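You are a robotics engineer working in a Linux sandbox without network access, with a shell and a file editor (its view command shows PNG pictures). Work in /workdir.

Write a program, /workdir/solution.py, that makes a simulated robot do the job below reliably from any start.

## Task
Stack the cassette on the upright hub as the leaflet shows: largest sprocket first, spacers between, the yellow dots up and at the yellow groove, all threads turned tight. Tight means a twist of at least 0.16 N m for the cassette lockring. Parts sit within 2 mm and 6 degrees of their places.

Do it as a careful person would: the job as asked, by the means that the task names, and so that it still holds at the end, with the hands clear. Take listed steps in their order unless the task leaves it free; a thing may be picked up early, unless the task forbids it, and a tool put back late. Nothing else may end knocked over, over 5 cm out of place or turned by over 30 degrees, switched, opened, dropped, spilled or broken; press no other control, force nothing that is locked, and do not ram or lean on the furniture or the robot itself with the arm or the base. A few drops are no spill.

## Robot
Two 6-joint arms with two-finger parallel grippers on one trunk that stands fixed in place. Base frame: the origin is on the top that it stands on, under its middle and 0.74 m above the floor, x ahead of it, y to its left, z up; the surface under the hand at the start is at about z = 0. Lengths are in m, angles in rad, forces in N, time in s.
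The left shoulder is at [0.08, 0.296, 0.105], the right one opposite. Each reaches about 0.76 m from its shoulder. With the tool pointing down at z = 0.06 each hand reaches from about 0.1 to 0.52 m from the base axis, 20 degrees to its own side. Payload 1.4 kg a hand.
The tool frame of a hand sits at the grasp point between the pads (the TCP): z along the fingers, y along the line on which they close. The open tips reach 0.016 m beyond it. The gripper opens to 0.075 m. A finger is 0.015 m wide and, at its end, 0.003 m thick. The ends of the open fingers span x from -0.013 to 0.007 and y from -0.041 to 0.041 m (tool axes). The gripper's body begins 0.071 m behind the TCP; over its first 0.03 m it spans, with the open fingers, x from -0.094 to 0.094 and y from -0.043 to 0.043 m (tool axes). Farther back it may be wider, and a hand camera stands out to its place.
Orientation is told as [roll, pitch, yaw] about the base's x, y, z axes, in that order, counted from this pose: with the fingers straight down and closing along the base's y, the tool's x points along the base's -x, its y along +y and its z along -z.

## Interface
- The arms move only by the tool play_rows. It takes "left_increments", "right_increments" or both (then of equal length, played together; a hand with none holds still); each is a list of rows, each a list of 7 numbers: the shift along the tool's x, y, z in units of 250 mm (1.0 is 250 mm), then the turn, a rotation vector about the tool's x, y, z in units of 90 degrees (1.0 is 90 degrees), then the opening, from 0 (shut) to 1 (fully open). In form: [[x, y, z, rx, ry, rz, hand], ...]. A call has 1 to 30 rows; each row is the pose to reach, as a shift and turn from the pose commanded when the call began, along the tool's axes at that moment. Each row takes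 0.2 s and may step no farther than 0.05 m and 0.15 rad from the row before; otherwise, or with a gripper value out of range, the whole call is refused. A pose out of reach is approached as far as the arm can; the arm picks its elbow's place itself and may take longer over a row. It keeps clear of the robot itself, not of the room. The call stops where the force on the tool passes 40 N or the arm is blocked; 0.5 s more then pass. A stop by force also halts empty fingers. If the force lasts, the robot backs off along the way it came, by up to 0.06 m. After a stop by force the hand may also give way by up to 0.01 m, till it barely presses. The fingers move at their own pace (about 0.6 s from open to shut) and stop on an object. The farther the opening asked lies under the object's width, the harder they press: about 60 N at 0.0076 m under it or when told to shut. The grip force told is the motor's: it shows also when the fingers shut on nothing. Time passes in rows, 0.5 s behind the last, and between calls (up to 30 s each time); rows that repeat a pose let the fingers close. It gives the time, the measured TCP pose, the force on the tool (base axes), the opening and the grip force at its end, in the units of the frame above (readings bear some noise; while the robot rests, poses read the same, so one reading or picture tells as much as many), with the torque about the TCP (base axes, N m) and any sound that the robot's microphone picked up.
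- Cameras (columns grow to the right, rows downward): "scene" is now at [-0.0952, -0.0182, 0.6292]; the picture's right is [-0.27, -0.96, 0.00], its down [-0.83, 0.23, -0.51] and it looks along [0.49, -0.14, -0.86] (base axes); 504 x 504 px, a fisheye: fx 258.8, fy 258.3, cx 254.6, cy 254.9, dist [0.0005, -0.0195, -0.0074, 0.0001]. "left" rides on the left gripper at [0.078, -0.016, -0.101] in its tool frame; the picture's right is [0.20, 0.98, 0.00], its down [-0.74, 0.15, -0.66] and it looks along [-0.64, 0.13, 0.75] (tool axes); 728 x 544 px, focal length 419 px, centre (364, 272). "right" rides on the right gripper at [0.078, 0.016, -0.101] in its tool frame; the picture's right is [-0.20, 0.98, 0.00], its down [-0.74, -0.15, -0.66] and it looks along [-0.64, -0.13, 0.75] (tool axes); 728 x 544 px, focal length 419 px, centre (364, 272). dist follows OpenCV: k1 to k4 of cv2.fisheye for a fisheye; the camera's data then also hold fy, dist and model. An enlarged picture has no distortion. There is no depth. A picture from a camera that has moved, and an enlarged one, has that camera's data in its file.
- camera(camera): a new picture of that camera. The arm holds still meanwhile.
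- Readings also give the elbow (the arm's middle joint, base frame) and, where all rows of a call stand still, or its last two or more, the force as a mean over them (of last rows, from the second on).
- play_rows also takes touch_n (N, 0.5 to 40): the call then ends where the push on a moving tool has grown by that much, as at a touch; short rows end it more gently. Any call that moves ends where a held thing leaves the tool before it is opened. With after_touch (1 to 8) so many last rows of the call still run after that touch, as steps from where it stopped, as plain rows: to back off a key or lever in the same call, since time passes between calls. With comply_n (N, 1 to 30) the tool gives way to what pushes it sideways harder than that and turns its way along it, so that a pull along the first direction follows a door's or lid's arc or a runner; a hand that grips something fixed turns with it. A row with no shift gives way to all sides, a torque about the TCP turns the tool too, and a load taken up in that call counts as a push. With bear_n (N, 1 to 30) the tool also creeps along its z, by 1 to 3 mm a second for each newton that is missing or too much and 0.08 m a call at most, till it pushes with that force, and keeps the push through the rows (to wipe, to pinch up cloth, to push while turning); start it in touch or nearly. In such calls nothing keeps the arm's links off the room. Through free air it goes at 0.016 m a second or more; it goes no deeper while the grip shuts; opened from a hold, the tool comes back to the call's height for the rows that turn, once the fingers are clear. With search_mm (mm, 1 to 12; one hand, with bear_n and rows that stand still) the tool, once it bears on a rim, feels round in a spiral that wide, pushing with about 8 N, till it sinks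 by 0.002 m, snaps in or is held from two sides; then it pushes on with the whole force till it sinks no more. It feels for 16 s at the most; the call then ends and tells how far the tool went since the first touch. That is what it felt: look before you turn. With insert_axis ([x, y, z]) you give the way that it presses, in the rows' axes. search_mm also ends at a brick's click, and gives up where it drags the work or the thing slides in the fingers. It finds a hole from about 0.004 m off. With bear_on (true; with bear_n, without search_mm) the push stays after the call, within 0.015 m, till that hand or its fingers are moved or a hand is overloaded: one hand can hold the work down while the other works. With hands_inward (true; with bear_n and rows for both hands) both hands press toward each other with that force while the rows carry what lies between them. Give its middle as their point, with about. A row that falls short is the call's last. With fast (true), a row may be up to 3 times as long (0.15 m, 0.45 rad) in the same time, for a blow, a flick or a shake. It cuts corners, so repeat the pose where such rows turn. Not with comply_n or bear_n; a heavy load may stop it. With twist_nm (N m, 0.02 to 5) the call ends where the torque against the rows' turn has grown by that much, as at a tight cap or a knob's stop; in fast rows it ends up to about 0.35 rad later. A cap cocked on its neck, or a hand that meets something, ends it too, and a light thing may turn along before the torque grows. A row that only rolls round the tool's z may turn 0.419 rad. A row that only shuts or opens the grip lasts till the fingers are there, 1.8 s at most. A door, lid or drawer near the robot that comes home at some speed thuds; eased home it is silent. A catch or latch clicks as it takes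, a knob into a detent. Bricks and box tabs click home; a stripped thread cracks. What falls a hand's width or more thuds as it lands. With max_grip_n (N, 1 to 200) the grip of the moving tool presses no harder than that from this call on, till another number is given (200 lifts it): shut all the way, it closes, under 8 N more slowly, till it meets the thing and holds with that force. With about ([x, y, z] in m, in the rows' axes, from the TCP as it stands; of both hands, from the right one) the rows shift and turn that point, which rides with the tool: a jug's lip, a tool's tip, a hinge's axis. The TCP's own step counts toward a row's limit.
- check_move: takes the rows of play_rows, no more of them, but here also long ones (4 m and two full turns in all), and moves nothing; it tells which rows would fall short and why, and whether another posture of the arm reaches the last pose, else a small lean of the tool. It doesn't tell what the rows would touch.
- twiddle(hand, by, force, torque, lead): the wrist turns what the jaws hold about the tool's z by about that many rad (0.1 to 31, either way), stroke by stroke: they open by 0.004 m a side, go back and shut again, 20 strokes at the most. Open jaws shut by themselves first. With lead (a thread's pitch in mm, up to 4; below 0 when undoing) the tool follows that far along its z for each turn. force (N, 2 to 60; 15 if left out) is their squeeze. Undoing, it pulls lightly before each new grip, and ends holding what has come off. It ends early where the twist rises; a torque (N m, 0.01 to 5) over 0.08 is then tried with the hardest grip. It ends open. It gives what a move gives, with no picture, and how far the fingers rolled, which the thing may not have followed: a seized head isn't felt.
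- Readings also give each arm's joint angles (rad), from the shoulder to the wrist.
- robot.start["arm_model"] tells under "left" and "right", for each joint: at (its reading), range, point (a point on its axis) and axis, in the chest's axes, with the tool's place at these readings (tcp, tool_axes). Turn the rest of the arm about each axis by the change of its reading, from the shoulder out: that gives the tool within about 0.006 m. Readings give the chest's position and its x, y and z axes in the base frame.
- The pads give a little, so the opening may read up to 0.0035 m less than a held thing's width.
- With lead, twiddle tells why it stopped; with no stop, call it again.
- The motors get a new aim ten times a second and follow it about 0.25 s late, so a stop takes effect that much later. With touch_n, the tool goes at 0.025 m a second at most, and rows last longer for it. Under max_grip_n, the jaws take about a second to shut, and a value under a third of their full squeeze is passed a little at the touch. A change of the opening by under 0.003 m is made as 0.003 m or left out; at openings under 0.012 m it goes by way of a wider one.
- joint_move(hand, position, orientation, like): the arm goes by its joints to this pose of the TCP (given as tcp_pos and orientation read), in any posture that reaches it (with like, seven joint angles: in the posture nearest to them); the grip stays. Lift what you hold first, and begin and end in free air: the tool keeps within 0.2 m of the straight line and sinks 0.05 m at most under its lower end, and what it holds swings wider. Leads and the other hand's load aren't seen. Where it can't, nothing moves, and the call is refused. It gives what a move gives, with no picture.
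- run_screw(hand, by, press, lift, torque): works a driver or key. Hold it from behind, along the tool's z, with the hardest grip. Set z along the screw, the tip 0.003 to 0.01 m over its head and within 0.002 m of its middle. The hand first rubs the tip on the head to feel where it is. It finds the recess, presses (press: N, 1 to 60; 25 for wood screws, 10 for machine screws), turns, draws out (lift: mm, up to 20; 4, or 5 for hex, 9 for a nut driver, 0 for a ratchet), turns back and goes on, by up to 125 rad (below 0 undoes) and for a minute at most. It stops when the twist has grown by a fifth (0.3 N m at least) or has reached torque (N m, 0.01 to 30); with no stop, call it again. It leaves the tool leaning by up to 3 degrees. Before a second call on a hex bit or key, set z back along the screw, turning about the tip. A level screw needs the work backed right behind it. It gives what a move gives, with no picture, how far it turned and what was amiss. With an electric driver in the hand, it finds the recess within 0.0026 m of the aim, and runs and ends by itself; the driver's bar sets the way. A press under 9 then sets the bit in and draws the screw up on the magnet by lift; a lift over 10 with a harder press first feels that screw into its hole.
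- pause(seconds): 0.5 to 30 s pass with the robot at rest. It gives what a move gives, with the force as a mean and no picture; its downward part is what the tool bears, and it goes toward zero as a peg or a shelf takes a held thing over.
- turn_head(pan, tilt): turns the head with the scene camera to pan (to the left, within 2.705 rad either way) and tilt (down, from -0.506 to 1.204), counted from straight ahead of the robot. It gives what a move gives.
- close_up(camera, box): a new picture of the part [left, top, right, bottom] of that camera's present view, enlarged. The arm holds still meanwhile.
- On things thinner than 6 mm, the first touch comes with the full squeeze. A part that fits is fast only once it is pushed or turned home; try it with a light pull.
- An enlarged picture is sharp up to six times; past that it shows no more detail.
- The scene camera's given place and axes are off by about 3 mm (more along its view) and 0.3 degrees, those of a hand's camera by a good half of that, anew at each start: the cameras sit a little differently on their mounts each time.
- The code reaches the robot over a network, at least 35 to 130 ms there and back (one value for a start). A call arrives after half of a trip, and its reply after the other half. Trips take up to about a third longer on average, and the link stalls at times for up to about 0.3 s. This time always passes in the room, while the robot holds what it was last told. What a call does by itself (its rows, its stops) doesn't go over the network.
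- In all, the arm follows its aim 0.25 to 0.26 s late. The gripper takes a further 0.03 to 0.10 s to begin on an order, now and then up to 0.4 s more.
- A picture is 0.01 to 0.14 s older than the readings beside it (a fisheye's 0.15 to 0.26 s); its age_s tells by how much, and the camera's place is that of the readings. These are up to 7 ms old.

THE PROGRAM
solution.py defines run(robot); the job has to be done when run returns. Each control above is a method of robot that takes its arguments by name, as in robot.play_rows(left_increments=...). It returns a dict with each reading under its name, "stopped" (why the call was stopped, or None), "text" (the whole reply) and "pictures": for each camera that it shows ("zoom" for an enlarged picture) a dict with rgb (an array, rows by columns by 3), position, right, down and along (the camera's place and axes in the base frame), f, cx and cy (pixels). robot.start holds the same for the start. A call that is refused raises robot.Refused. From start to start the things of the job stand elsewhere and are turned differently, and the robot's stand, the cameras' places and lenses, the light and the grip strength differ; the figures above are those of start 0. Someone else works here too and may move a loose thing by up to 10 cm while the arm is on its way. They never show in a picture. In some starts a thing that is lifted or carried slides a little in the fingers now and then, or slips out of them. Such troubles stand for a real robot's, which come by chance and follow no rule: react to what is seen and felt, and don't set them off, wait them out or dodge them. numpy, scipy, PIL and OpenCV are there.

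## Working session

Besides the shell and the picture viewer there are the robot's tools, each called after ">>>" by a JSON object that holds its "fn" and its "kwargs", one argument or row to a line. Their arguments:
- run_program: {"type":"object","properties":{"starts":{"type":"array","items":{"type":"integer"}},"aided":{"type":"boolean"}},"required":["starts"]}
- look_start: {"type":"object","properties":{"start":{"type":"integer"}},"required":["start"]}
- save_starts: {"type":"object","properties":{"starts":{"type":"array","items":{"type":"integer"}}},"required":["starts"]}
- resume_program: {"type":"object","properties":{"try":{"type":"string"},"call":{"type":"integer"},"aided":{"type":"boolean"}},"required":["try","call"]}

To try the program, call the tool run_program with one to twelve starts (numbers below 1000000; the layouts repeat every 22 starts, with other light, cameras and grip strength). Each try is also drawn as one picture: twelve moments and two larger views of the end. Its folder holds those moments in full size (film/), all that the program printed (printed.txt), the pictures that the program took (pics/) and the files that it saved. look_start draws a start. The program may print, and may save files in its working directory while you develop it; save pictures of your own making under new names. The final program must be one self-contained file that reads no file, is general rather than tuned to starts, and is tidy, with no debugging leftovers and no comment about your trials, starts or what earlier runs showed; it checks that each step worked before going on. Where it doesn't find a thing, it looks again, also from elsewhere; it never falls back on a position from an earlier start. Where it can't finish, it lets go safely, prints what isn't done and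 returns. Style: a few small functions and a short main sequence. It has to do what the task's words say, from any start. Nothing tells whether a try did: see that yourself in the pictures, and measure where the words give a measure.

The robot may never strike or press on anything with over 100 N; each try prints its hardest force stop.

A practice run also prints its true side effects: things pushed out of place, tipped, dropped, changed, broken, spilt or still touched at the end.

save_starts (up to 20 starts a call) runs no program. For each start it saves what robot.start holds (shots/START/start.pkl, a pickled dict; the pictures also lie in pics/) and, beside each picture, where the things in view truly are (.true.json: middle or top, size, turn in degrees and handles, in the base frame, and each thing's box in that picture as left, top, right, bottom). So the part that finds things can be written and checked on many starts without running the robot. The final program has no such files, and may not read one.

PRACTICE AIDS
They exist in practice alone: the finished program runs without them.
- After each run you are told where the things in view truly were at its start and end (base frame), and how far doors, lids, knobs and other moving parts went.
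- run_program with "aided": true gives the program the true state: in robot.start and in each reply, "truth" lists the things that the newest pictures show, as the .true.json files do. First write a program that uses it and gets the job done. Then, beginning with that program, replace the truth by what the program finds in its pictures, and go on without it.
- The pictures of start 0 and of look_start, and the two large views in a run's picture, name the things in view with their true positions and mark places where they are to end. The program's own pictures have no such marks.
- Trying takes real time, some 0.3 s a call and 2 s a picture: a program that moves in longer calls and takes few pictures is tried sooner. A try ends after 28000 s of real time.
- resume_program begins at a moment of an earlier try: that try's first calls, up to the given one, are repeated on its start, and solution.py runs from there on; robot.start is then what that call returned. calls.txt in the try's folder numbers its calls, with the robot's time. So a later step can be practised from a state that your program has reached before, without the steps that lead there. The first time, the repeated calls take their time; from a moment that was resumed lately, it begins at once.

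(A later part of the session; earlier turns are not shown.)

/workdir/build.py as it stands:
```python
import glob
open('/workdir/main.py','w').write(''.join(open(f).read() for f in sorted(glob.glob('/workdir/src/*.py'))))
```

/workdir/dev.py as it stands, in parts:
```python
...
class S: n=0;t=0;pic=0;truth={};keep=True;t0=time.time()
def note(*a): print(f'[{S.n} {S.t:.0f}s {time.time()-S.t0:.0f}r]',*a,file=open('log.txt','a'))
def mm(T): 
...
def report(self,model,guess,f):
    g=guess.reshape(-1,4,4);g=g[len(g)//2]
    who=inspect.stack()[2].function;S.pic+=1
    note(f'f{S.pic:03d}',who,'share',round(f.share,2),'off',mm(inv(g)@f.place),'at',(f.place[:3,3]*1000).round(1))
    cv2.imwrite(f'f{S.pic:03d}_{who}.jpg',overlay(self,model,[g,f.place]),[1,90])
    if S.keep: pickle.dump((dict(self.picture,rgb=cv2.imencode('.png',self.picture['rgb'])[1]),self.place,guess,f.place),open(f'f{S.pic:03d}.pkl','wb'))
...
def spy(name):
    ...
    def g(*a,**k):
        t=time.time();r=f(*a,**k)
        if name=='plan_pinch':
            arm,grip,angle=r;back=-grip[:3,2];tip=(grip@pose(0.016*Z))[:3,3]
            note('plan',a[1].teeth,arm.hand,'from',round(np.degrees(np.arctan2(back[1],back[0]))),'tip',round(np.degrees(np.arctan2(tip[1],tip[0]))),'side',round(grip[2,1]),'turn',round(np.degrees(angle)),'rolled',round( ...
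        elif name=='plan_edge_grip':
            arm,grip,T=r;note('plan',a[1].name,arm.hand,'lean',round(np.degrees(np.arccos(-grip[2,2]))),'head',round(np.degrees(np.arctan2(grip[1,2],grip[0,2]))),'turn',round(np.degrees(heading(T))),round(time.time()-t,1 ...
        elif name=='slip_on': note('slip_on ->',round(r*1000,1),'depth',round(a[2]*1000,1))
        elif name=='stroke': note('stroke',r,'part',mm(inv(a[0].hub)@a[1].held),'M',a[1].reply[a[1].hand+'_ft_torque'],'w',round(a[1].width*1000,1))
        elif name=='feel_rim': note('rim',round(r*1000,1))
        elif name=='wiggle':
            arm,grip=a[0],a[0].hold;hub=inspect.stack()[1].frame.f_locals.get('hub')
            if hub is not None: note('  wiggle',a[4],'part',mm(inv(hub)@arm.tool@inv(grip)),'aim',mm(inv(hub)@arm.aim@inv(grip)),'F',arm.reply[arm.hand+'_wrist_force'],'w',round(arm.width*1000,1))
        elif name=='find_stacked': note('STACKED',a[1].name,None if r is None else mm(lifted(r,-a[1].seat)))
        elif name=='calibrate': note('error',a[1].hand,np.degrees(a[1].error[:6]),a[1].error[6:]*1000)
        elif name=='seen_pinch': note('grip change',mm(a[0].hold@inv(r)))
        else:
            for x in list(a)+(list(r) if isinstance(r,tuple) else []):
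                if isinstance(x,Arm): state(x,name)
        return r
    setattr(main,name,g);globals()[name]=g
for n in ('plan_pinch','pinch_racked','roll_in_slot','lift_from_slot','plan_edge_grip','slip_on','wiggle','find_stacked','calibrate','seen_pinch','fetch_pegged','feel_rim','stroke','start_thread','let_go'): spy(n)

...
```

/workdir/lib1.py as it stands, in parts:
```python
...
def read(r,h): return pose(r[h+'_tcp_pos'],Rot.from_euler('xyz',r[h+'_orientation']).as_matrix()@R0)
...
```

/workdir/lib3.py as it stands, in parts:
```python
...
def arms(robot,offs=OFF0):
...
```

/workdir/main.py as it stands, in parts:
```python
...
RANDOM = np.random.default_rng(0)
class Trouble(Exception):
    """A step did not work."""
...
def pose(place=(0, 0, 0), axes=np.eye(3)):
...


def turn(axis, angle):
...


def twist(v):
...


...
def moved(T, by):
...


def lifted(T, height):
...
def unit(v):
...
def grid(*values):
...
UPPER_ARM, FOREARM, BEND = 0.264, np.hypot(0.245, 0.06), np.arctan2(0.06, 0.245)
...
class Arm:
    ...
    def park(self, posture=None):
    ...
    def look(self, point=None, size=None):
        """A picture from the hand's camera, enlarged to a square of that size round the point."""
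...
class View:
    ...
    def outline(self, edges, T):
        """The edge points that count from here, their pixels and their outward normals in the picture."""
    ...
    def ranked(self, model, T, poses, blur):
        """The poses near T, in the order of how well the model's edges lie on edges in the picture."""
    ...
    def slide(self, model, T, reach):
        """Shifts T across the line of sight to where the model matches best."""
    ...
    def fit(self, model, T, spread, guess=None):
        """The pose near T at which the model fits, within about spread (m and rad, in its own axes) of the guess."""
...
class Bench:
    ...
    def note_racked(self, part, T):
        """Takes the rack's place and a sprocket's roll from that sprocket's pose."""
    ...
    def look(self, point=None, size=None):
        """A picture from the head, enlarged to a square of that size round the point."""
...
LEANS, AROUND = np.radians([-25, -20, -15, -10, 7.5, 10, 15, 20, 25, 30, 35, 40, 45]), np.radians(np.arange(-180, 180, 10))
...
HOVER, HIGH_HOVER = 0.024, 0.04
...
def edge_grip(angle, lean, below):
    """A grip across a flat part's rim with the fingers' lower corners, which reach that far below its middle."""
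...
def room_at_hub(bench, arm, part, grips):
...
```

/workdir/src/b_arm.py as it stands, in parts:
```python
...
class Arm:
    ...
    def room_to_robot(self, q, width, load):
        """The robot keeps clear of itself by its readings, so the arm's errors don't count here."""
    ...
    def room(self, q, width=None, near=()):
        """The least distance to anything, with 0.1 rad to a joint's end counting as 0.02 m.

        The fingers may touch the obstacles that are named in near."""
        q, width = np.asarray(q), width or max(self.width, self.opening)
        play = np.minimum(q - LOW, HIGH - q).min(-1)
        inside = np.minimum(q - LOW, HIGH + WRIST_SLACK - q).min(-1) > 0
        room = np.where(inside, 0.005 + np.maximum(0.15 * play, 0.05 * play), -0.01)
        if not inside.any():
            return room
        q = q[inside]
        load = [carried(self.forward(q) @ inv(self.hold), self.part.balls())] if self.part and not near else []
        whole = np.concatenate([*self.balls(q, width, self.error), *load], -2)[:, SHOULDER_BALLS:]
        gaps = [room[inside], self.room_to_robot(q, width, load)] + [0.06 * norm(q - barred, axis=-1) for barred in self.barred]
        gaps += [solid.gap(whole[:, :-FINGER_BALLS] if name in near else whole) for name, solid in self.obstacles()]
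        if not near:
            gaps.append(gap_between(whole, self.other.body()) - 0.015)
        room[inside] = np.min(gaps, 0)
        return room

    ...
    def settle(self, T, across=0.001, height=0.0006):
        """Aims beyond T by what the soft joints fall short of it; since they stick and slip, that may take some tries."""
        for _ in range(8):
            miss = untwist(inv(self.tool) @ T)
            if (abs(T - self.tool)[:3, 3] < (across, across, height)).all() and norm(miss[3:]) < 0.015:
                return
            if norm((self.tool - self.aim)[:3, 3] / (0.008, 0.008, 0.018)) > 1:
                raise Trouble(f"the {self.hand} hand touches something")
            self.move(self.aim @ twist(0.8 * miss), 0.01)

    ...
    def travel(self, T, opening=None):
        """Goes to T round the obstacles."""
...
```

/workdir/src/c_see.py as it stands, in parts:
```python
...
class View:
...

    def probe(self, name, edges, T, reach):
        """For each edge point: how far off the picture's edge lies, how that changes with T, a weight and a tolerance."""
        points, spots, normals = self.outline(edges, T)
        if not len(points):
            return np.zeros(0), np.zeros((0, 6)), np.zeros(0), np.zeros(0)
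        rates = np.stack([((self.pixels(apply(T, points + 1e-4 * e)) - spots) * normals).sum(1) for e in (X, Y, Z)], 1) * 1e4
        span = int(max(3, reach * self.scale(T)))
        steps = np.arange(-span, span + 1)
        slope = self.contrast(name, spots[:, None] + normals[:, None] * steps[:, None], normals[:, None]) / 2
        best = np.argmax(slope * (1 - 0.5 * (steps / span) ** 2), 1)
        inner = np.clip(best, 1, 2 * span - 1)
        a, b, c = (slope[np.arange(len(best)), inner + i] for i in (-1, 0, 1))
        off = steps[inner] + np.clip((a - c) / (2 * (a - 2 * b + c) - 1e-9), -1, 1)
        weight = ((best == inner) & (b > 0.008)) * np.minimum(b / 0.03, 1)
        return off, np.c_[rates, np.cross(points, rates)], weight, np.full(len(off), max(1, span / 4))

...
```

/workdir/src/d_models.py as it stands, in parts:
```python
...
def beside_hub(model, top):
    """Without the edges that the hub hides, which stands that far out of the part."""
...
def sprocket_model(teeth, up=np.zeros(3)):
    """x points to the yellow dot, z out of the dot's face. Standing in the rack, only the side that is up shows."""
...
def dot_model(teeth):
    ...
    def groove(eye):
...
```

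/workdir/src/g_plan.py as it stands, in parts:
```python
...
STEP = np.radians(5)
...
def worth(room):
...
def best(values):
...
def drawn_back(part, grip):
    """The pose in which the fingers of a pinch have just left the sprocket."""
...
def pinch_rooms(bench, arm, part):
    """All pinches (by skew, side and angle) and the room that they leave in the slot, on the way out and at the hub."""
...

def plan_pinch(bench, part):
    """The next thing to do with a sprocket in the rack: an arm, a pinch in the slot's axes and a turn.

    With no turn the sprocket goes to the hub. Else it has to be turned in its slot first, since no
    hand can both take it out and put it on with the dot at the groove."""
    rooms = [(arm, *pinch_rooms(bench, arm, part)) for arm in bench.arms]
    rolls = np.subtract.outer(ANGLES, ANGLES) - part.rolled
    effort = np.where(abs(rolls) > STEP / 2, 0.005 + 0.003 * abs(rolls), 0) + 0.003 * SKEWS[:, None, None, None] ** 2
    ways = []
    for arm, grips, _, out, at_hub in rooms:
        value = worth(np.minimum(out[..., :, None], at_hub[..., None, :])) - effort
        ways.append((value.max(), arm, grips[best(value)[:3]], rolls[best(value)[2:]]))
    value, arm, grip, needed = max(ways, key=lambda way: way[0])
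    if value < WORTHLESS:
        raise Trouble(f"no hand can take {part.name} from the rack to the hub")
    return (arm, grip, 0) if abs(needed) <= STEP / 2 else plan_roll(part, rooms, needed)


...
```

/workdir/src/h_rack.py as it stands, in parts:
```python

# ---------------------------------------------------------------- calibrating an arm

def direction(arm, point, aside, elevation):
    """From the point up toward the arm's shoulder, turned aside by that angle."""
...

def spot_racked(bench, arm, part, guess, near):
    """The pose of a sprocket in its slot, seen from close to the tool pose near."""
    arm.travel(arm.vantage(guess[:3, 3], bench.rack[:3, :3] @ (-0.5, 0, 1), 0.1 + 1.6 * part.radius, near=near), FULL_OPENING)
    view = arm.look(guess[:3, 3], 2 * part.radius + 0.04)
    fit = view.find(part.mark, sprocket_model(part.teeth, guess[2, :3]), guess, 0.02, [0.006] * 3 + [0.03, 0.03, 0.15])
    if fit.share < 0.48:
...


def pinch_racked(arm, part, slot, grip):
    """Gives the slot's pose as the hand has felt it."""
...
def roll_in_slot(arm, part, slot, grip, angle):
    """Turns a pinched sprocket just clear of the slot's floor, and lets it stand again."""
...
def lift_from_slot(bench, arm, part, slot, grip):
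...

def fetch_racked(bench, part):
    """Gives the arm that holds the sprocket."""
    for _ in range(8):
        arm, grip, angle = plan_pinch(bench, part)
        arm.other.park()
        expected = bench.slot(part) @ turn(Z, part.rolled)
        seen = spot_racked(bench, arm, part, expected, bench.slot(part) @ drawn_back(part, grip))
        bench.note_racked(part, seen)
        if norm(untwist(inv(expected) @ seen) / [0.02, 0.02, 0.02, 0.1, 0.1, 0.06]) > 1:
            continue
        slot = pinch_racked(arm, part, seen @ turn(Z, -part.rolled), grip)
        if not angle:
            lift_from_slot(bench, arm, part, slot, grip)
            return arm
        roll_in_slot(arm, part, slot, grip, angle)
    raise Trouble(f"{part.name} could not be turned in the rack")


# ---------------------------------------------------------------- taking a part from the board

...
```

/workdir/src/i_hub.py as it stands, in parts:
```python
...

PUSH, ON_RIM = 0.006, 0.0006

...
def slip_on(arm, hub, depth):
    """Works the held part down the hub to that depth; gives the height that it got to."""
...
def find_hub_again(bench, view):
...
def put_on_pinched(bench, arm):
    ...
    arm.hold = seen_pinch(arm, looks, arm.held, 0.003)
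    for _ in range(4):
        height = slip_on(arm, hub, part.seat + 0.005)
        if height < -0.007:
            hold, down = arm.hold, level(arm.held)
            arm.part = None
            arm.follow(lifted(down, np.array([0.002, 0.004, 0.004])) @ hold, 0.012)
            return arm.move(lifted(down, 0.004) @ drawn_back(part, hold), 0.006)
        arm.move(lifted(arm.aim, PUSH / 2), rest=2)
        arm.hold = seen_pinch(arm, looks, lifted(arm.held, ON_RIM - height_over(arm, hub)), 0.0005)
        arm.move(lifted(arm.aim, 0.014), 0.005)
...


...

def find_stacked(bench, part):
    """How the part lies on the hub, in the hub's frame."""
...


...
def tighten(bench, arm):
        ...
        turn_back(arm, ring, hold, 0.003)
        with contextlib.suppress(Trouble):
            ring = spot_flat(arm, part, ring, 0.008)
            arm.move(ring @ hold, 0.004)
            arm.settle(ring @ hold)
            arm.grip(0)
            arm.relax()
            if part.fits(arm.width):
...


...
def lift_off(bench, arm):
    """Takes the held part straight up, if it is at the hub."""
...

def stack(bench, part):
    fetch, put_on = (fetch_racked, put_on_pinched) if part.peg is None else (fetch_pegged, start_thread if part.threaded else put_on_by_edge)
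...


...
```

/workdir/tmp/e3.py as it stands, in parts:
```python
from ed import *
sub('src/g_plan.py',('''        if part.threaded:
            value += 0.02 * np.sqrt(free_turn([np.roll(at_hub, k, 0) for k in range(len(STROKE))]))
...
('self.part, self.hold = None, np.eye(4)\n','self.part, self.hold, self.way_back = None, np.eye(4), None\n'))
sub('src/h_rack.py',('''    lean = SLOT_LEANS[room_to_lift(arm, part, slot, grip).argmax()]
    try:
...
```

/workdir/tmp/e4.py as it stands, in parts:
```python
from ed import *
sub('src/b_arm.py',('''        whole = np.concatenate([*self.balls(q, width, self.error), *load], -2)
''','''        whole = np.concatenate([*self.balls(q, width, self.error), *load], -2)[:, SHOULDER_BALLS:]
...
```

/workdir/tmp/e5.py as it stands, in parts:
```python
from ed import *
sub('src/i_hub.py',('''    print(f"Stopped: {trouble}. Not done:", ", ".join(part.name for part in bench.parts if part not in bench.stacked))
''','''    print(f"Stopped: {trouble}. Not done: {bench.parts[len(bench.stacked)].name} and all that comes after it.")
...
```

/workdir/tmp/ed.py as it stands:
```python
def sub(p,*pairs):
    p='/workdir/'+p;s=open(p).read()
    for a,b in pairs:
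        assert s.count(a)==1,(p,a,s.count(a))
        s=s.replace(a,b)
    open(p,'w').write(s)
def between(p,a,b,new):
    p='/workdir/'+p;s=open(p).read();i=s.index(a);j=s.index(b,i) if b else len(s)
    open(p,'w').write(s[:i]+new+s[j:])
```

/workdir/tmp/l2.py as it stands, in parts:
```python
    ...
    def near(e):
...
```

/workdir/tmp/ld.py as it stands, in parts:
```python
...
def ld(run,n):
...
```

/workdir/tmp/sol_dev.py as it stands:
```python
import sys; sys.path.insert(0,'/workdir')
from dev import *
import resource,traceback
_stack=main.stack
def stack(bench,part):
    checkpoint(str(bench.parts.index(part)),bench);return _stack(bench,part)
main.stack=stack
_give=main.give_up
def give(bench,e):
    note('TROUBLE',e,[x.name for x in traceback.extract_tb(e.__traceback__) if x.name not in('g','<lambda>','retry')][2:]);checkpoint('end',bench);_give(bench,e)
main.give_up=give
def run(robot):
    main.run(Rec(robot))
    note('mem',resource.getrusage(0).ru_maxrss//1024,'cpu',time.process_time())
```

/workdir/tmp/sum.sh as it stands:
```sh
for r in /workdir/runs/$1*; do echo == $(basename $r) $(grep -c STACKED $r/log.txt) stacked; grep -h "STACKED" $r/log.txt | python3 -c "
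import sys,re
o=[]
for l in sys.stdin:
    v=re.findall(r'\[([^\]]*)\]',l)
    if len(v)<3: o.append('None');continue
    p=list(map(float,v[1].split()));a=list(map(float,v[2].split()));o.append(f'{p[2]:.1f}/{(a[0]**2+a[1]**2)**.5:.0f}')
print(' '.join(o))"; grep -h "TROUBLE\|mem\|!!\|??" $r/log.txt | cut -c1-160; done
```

```bash
cd /workdir/tmp; cat > r6.py <<'E'
from ld import *
import sys,time
cases=[('042_start125',13,36),('042_start125',14,36),('041_start125',17,36),('041_start125',13,36),('041_start126',91,16),('041_start126',92,16),('041_start126',76,18),('041_start128',33,28)]
def find(self, mark, model, guess, reach, spread,stages,n,keep,fits):
    T = self.slide(mark, guess, reach)
    sight, starts = unit(T[:3, 3] - self.place[:3, 3]), T[None]
    for size, pinned in stages:
        pinned=mark if pinned else model
        pivots = pose(RANDOM.choice(self.outline(pinned[0][1], T)[0], n))
        depths = size * RANDOM.normal(size=n) / norm(sight @ T[:3, :3] / spread[:3])
        turns = twist(RANDOM.normal(size=(n, 6)) * np.r_[0.0003, 0.0003, 0.0003, size * np.array(spread[3:])])
        tries = moved(RANDOM.choice(starts, n) @ pivots, np.outer(depths, sight)) @ turns @ inv(pivots)
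        starts = self.ranked(model, T, tries, 0.0007)[:keep]
    return max((self.fit(model, start, spread, T) for start in starts[:fits]), key=lambda fit: fit.share)
V=[(((1,1),(.3,0)),2000,40,3,.006),(((1,1),(.3,0)),2000,40,3,.009),(((1,1),(.4,1),(.2,0)),2000,60,3,.009),(((1,1),(.3,0)),5000,60,3,.009)]
for run,n,t in cases[int(sys.argv[1])::2]:
    v,g,old=ld(run,n);M=sprocket_model(t,g[2,:3]);o=[]
    for st,N,keep,fits,d in V:
        t0=time.time();F=[find(v,dot_model(t),M,g,.02,[d]*3+[.03,.03,.15],st,N,keep,fits) for _ in range(8)];S=np.array([f.share for f in F])
        o.append((S,time.time()-t0,F[S.argmax()]))
    top=max(S.max() for S,_,_ in o)
    print(run,n,round(top,2),[f'{(S>top-.06).sum()}/8 {dt/8:.1f}s' for S,dt,_ in o],mm(inv(g)@o[-1][2].place))
E
(python3 r6.py 0 > o1.txt &  python3 r6.py 1 > o2.txt; wait); cat o1.txt o2.txt; python3 m.py 2 700 042_start125:13 042_start125:14
```

```text
042_start125 13 0.72 ['5/8 0.2s', '7/8 0.2s', '3/8 0.3s', '6/8 0.5s'] [1.3 6.1 1.5] [-2.8 -0.6 -4.8]
041_start125 17 0.74 ['8/8 0.2s', '8/8 0.2s', '8/8 0.3s', '8/8 0.5s'] [ 0.5  0.5 -5.3] [-2.2 -1.4  0.2]
041_start126 91 0.61 ['8/8 0.1s', '8/8 0.1s', '8/8 0.2s', '8/8 0.2s'] [  1.7  -0.  -11.2] [ -0.4   2.7 -22.2]
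041_start126 76 0.56 ['8/8 0.1s', '8/8 0.1s', '8/8 0.2s', '8/8 0.3s'] [  2.5   1.  -10.4] [ -1.6   1.1 -18. ]
042_start125 14 0.78 ['8/8 0.2s', '8/8 0.2s', '8/8 0.3s', '8/8 0.5s'] [ 0.3  3.4 -5.2] [ -2.1  -1.4 -14.8]
041_start125 13 0.76 ['8/8 0.2s', '8/8 0.2s', '8/8 0.3s', '8/8 0.5s'] [0.7 5.6 2.8] [-2.2 -1.1 -6.6]
041_start126 92 0.56 ['8/8 0.1s', '8/8 0.1s', '8/8 0.2s', '8/8 0.3s'] [ 2.6  0.1 -8.7] [ -0.3   2.1 -21.6]
041_start128 33 0.65 ['8/8 0.2s', '8/8 0.2s', '8/8 0.2s', '8/8 0.4s'] [-2.   0.2  2.9] [-0.6 -0.7 -2.6]
```

```bash
cd /workdir; python3 - <<'E'
import sys;sys.path.insert(0,'tmp')
from ed import *
between('src/c_see.py','    def find(self','    def probe(','''    def search(self, mark, model, T, spread):
        """Of many poses that keep the mark where it shows at T, the one that matches best."""
        sight, starts = unit(T[:3, 3] - self.place[:3, 3]), T[None]
        for size, pinned in ((1, mark), (0.3, model)):
            pivots = pose(RANDOM.choice(self.outline(pinned[0][1], T)[0], 1500))
            depths = size * RANDOM.normal(size=1500) / norm(sight @ T[:3, :3] / spread[:3])
            turns = twist(RANDOM.normal(size=(1500, 6)) * np.r_[0.0003, 0.0003, 0.0003, size * np.array(spread[3:])])
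            tries = moved(RANDOM.choice(starts, 1500) @ pivots, np.outer(depths, sight)) @ turns @ inv(pivots)
            starts = self.ranked(model, T, tries, 0.0007)[:30]
        return starts[0]

    def find(self, mark, model, guess, reach, spread):
        """Finds a mark of the model within reach of the guess, then the pose round it that fits best."""
        T = self.slide(mark, guess, reach)
        return max((self.fit(model, self.search(mark, model, T, spread), spread, T) for _ in range(4)), key=lambda fit: fit.share)

''')
sub('src/b_arm.py',('''        gaps = [room[inside], self.room_to_robot(q, width, load)] + [0.06 * norm(q - barred, axis=-1) for barred in self.barred]
''','''        spare_reach = (UPPER_ARM + FOREARM) / 8 * (q[:, 2] - BEND) ** 2
        gaps = [room[inside], spare_reach, self.room_to_robot(q, width, load)]
        gaps += [0.06 * norm(q - barred, axis=-1) for barred in self.barred]
'''))
sub('src/g_plan.py',('def plan_pinch(bench, part):','def plan_pinch(bench, part, arms):'),
('''    With no turn the sprocket goes to the hub. Else it has to be turned in its slot first, since no
    hand can both take it out and put it on with the dot at the groove."""
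    rooms = [(arm, *pinch_rooms(bench, arm, part)) for arm in bench.arms]
''','''    With no turn the sprocket goes to the hub. Else it has to be turned in its slot first, since no
    hand can both take it out and put it on with the dot at the groove. The given arms are preferred."""
    rooms = [(arm, 0.01 * (arm in arms), *pinch_rooms(bench, arm, part)) for arm in bench.arms]
'''),
('''    for arm, grips, _, out, at_hub in rooms:
        value = worth(np.minimum(out[..., :, None], at_hub[..., None, :])) - effort
''','''    for arm, bonus, grips, _, out, at_hub in rooms:
        value = worth(np.minimum(out[..., :, None], at_hub[..., None, :])) - effort + bonus * (abs(rolls) <= STEP / 2) * direct
'''))
E
cat tmp/dry.py
```

```text
"""dry run of the motion planning: python3 tmp/dry.py j4deg layouts..."""
import sys; sys.path.insert(0,'/workdir/tmp')
from p6 import *
import main,traceback,glob,os
class Dummy:
    def __init__(s,*a): s.place=pose([0,0,.6]);s.picture=None
    def find(s,mark,model,guess,*a,**k): return Fit(guess,0.9,np.eye(6)*1e8) 
    def at_height(s,T,h): return T
def home(b):
    for a in b.arms:
        a.part=None;a.told=links(a.base,np.array(PARKED[a.hand]))[-1];T=a.told@DOWN
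        b.robot.r[a.hand+'_tcp_pos']=T[:3,3];b.robot.r[a.hand+'_orientation']=Rotation.from_matrix(T[:3,:3]).as_euler('xyz')
    for a in b.arms: a.reply=b.robot.r
def prep(s,j4):
    f=sorted(glob.glob(f'/workdir/runs/*_start{s}/ck_0.pkl'))
    b=setup(s);b.robot.r['text']=''
    if f:
        try: o=pickle.load(open(f[-1],'rb'))[2];b.clutter=o.clutter
        except Exception: pass
    for a in b.arms: a.error[3]=np.radians(j4)
    home(b)
    return b
if __name__=='__main__':
  j4=float(sys.argv[1]);out=[]
  main.Arm.look=lambda *a,**k:Dummy();main.Bench.look=lambda *a,**k:Dummy()
  main.seen_pinch=lambda arm,looks,*a:(out.append('H') if len(looks)==1 else 0,arm.hold)[1]
  main.find_stacked=lambda b,p:lifted(np.eye(4),p.seat)
  main.check_seat=lambda *a:None
  main.feel_rim=lambda *a:0.0016
  main.retry=lambda n,step,rec:step()
  _roll=main.roll_in_slot
  def roll(arm,*a): out.append('~');return _roll(arm,*a)
  main.roll_in_slot=roll
  _grip=main.Arm.grip
  def grip(self,opening,**k):
    _grip(self,opening,**k)
    if opening==0: self.reply[self.hand+'_gripper_width']=cur[0];self.opening=cur[0]
  main.Arm.grip=grip
  for nm in ('put_on_pinched','put_on_by_edge'):
    def w(f):
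        def g(b,arm,*a): out.append(arm.hand[0]);return f(b,arm,*a)
        return g
    setattr(main,nm,w(getattr(main,nm)))
  def st(b,arm):
    main.line_up(b,arm);main.lower(arm,b.hub,0.008)
    span=free_turn(room_at_hub(b,arm,arm.part,turn(Z,-STROKE)@arm.hold))
    out.append(f'lock {arm.hand[0]} {np.degrees(span):.0f} lean{np.degrees(np.arccos(-arm.hold[2,2])):.0f}');main.stroke(b,arm)
  main.start_thread=st
  main.tighten=lambda b,arm:main.let_go(arm,0.023)
  for s in map(int,sys.argv[2:] or range(22)):
    t=time.time();del out[:]
    b=prep(s,j4)
    for part in b.parts:
        cur=[0.0012 if part.peg is None else 2*part.radius-0.001];out.append(' ')
        try: stack(b,part)
        except Trouble as e:
            out.append(f'[{part.name}: {e} @{[x.name for x in traceback.extract_tb(e.__traceback__)][2:]}]')
            if part in b.racked: b.racked.remove(part)
            if part not in b.stacked: b.stacked.append(part)
            home(b)
    print(s,''.join(out),f'rows {b.robot.rows} {time.time()-t:.0f}s',flush=True)
```

```bash
cd /workdir; python3 - <<'E'
import sys;sys.path.insert(0,'tmp')
from ed import *
sub('src/g_plan.py',('def plan_pinch(bench, part, arms):','def plan_pinch(bench, part):'),
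(''' The given arms are preferred."""
    rooms = [(arm, 0.01 * (arm in arms), *pinch_rooms''','''"""
    rooms = [(arm, *pinch_rooms'''),
('for arm, bonus, grips,','for arm, grips,'),(' + bonus * (abs(rolls) <= STEP / 2) * direct',''))
between('src/h_rack.py','def fetch_racked(','\n\n# ------','''def fetch_racked(bench, part):
    """Gives the arm that holds the sprocket. A hand looks before it grips, and the plan is made anew after each look."""
    seen = {}
    for _ in range(18):
        arm, grip, angle = plan_pinch(bench, part)
        arm.other.park()
        if arm not in seen:
            seen[arm] = spot_racked(bench, arm, part, bench.slot(part) @ drawn_back(part, grip))
            bench.note_racked(part, seen[arm])
            continue
        bench.note_racked(part, seen[arm])
        slot = pinch_racked(arm, part, bench.slot(part), grip)
        if not angle:
            lift_from_slot(bench, arm, part, slot, grip)
            return arm
        roll_in_slot(arm, part, slot, grip, angle)
        seen = {}
    raise Trouble(f"{part.name} could not be turned in the rack")
''')
sub('src/h_rack.py',('''def spot_racked(bench, arm, part, guess, near):
    """The pose of a sprocket in its slot, seen from close to the tool pose near."""
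''','''def spot_racked(bench, arm, part, near):
    """The pose of a sprocket in its slot, seen from close to the tool pose near."""
    guess = bench.slot(part) @ turn(Z, part.rolled)
'''),('pinch_racked(arm, part, bench.slot(part), grip)','pinch_racked(arm, part, seen[arm] @ turn(Z, -part.rolled), grip)'))
E
python3 build.py; (python3 -W ignore tmp/dry.py -1 0 1 2 3 4 5 6 7 8 9 10 > tmp/o1.txt 2>&1 & python3 -W ignore tmp/dry.py -1 11 12 13 14 15 16 17 18 19 20 21 > tmp/o2.txt 2>&1; wait); cut -c1-330 tmp/o1.txt tmp/o2.txt
```

```text
Traceback (most recent call last):
  File "/workdir/tmp/dry.py", line 55, in <module>
    try: stack(b,part)
         ~~~~~^^^^^^^^
  File "/workdir/main.py", line 1432, in stack
    arm = retry(4, lambda: fetch(bench, part), lambda: start_over(bench))
  File "/workdir/tmp/dry.py", line 30, in <lambda>
    main.retry=lambda n,step,rec:step()
                                 ~~~~^^
  File "/workdir/main.py", line 1432, in <lambda>
    arm = retry(4, lambda: fetch(bench, part), lambda: start_over(bench))
                           ~~~~~^^^^^^^^^^^^^
  File "/workdir/main.py", line 1162, in fetch_racked
    seen[arm] = spot_racked(bench, arm, part, bench.slot(part) @ drawn_back(part, grip))
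                ~~~~~~~~~~~^^^^^^^^^^^^^^^^^^^^^^^^^^^^^^^^^^^^^^^^^^^^^^^^^^^^^^^^^^^^^
  File "/workdir/main.py", line 1119, in spot_racked
    return by_dot(view, part, fit.place)
  File "/workdir/main.py", line 1107, in by_dot
    yellow = sample(view.tint("dot"), view.pixels(apply(turns, np.array([(DOT_RADIUS, 0, PLATE / 2)]))))
                    ^^^^^^^^^
AttributeError: 'Dummy' object has no attribute 'tint'
Traceback (most recent call last):
  File "/workdir/tmp/dry.py", line 55, in <module>
    try: stack(b,part)
         ~~~~~^^^^^^^^
  File "/workdir/main.py", line 1432, in stack
    arm = retry(4, lambda: fetch(bench, part), lambda: start_over(bench))
  File "/workdir/tmp/dry.py", line 30, in <lambda>
    main.retry=lambda n,step,rec:step()
                                 ~~~~^^
  File "/workdir/main.py", line 1432, in <lambda>
    arm = retry(4, lambda: fetch(bench, part), lambda: start_over(bench))
                           ~~~~~^^^^^^^^^^^^^
  File "/workdir/main.py", line 1162, in fetch_racked
    seen[arm] = spot_racked(bench, arm, part, bench.slot(part) @ drawn_back(part, grip))
                ~~~~~~~~~~~^^^^^^^^^^^^^^^^^^^^^^^^^^^^^^^^^^^^^^^^^^^^^^^^^^^^^^^^^^^^^
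  File "/workdir/main.py", line 1119, in spot_racked
    return by_dot(view, part, fit.place)
  File "/workdir/main.py", line 1107, in by_dot
    yellow = sample(view.tint("dot"), view.pixels(apply(turns, np.array([(DOT_RADIUS, 0, PLATE / 2)]))))
                    ^^^^^^^^^
AttributeError: 'Dummy' object has no attribute 'tint'
```

```bash
cd /workdir; bash tmp/sum.sh 041 | grep -A1 "^==" | grep -v "^--"; grep -h "find_stacked share" runs/041_*/log.txt | awk '{print $7}' | sort -n | head -8 | tr '\n' ' '; sed -i 's/^  main.check_seat=lambda \*a:None/  main.by_dot=lambda v,p,T:T/' tmp/dry.py;  (python3 -W ignore tmp/dry.py -1 0 1 2 3 4 5 6 7 8 9 10 > tmp/o1.txt 2>&1 & python3 -W ignore tmp/dry.py -1 11 12 13 14 15 16 17 18 19 20 21 > tmp/o2.txt 2>&1; wait); cut -c1-330 tmp/o1.txt tmp/o2.txt
```

```text
== 041_start110 20 stacked
-0.7/0 0.1/1 -0.0/0 0.5/1 -0.8/0 0.4/1 -0.4/0 0.2/1 -0.5/0 0.2/1 -0.5/0 -0.2/1 -0.8/0 -0.3/1 -0.6/1 -0.8/0 -0.8/1 -0.6/0 -0.4/0 -1.3/1
== 041_start111 20 stacked
0.3/0 0.9/0 0.1/0 0.5/0 0.3/0 0.6/0 -0.2/1 0.4/0 -0.3/0 0.7/0 -0.3/0 0.6/0 -0.4/1 -0.1/0 -0.4/0 -0.3/0 -0.5/1 -0.4/1 -0.6/1 -1.1/0
== 041_start115 20 stacked
-0.5/0 0.0/0 1.2/3 0.5/0 -0.5/0 0.1/0 -0.7/0 0.2/0 -0.8/0 0.3/0 -0.9/0 -0.1/0 -1.2/1 -0.1/0 -0.8/1 -0.9/0 -0.9/1 -1.2/0 -0.9/0 -1.5/0
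== 041_start119 20 stacked
-0.0/0 1.2/1 0.2/0 0.8/1 0.1/0 0.7/1 -0.3/1 0.8/1 -0.1/1 1.1/1 -0.1/1 0.8/1 -0.3/1 0.7/2 -0.1/1 -0.2/1 -0.1/1 -0.6/1 -0.3/1 -1.0/1
== 041_start123 15 stacked
-0.1/0 0.4/1 1.9/4 0.5/1 0.0/0 0.3/1 -0.4/0 0.5/1 -0.4/0 0.3/1 -0.3/0 0.5/1 -0.6/1 0.2/1 -0.2/1
== 041_start125 0 stacked

== 041_start126 20 stacked
-0.2/0 0.4/1 -0.2/1 0.4/1 -0.2/1 0.1/1 -0.3/1 0.2/1 -0.4/1 0.2/1 -0.4/1 -0.1/1 -0.7/1 -0.1/1 -0.6/1 -0.6/1 -0.7/0 -0.8/0 -0.4/0 -1.3/1
== 041_start128 14 stacked
-0.6/0 0.5/1 -0.4/1 0.7/0 -0.5/0 0.4/0 -0.4/0 -0.0/0 -0.5/0 0.4/0 -0.4/1 0.0/0 -0.5/1 -0.0/0
0.43 0.44 0.51 0.52 0.54 0.54 0.55 0.55 0  l r l r l r l r l r l r l r r r l r r lock r 90 lean30 rows 3539 46s
1  ~r r ~r r ~~l r ~l r ~l r ~l r ~l r r r r r r lock r 100 lean25 rows 3918 47s
2  ~r r l r l r l r l r l r l r l r r r r lock r 80 lean25 rows 3594 57s
3  l r ~l r ~l r l r l r l r l r r r r r r lock r 100 lean25 rows 3612 37s
4  ~~~~~r r ~l r ~lH r l r l r l r l r r r r r r lock r 100 lean25 rows 3669 40s
5  ~l r ~l r l r l r l r l r l r r r r r r lock r 110 lean25 rows 3540 36s
6  ~l r ~l r l r l r l r l r l r r r r r r lock r 110 lean25 rows 3509 34s
7  ~l r ~l r ~l r ~l r ~l r ~lH r ~l r r r r r r lock r 100 lean25 rows 3650 44s
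8  ~l r ~l r l r l r l r l r l r r r r r r lock r 110 lean25 rows 3503 34s
9  l l l l l r l r l r l r l r l r l r l lock r 70 lean35 rows 3686 54s
10  ~l r ~l r ~l r l r ~l r ~l r l r r r r r r lock r 100 lean25 rows 3528 32s
11  l r ~l r ~l r ~l r ~l r l r l r r r r r r lock r 100 lean25 rows 3671 37s
12  l r l r l r l r l r l r l r r r r r r lock r 110 lean25 rows 3426 30s
13  ~~~~r r l r l r l r l r l r l r l r r r r lock r 110 lean25 rows 3643 41s
14  ~l r ~l r l r l r l r l r l r r r r r r lock r 110 lean25 rows 3539 36s
15  ~r r ~~r r ~r r ~l r ~l r ~l r ~l r r r r r r lock r 100 lean25 rows 4055 43s
16  r r r r r r r r ~~l r ~~l r ~~lH r r r r r r lock r 100 lean25 rows 3592 49s
17  ~l r ~l r l r l r l r l r ~l r r r r r r lock r 100 lean30 rows 3649 39s
18  ~r r ~l r ~l r ~l r ~l r ~l r ~l r r r r r r lock r 100 lean25 rows 3797 41s
19  ~l r ~l r l r l r l r l r l r r r r r r lock r 110 lean25 rows 3535 36s
20  ~r r ~l r l r l r ~l r l r l r l r l r r lock r 100 lean30 rows 3751 39s
21  ~l r ~l r ~l r l r ~l r ~l r r r l r r r r lock r 110 lean25 rows 3708 37s
```

```bash
cd /workdir; python3 - <<'E'
import sys;sys.path.insert(0,'tmp')
from ed import *
sub('src/b_arm.py',('(0.008, 0.008, 0.018)','(0.013, 0.013, 0.022)'))
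between('src/i_hub.py','def find_stacked(','\n\n# ------','''def is_seated(bench, part):
    """Whether the head sees the part lie level in its place; its height follows from its being on the hub's axis."""
    guess, model = lifted(bench.hub, part.seat), beside_hub(part.model, -part.seat)
    view = bench.look(guess[:3, 3], 2 * part.radius + 0.05)
    fit = view.find(model, model, guess, 0.008, [0.002] * 3 + [0.03, 0.03, 0.02])
    sight, off = fit.place[:3, 3] - view.place[:3, 3], (fit.place - guess)[:3, 3]
    height = off[2] - sight[2] * (off[:2] @ sight[:2]) / (sight[:2] @ sight[:2])
    return fit.share > 0.35 and height < 0.0025 and fit.place[2, 2] > np.cos(0.09)


def rub_home(bench, part):
    """Rubs a part that hangs on the hub with a fingertip on each side of the hub."""
    grips = edge_grip(*grid(AROUND, LEANS), 0)
    values = np.array([room_at_hub(bench, arm, part, grips) for arm in bench.arms]) + RANDOM.uniform(0, 0.003, len(grips))
    hand, grip = best(values - 0.03 * abs(grips[:, 2, 0] + 0.4))
    arm = bench.arms[hand]
    arm.hold = grips[grip]
    arm.travel(lifted(bench.hub, HOVER) @ arm.hold, ASTRIDE)
    slip_on(arm, find_hub_again(bench, arm.look(bench.hub[:3, 3], 0.11)), part.seat)
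    lift_off(bench, arm)
''')
sub('src/i_hub.py',('PUSH, ON_RIM = 0.006, 0.0006','PUSH, ON_RIM, ASTRIDE = 0.006, 0.0006, 0.038'),
('''    with contextlib.suppress(Trouble):
        arm.other.park()
    arm.park()
    arm.other.park()
    return find_stacked(bench, part)
''','''    for _ in range(4):
        clear_hands(bench)
        if is_seated(bench, part):
            return
        with contextlib.suppress(Trouble):
            rub_home(bench, part)
    bench.stacked.remove(part)
    raise Trouble(f"{part.name} is not in its place on the hub")
'''),
('''def stack(bench, part):''','''def clear_hands(bench):
    """Parks both arms; one of them may have to wait for the other."""
    with contextlib.suppress(Trouble):
        bench.arms[1].park()
    for arm in bench.arms:
        arm.park()


def stack(bench, part):'''))
s=open('dev.py').read()
s=s.replace("elif name=='find_stacked': note('STACKED',a[1].name,None if r is None else mm(lifted(r,-a[1].seat)))",
"""elif name=='is_seated':
            v,f=S.last;sight=f.place[:3,3]-v.place[:3,3];lie=inv(a[0].hub)@moved(f.place,sight*((a[0].hub-f.place)[:2,3]@sight[:2])/(sight[:2]@sight[:2]))
            note('STACKED' if r else '  ?? UNSEATED',a[1].name,mm(lifted(lie,-a[1].seat)))""").replace("'find_stacked','calibrate'","'is_seated','calibrate'")
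s=s.replace("who=inspect.stack()[2].function;","S.last=(self,f);who=inspect.stack()[2].function;")
open('dev.py','w').write(s)
s=open('tmp/dry.py').read().replace("main.find_stacked=lambda b,p:lifted(np.eye(4),p.seat)","main.is_seated=lambda b,p:True");open('tmp/dry.py','w').write(s)
E
python3 build.py; python3 -W ignore tmp/dry.py -1 16 | cut -c1-300; cp tmp/sol_dev.py solution.py
```

```text
16  r r r r r r r r ~~l r ~~l r ~~l r r r r r r lock r 100 lean25 rows 3626 49s
```

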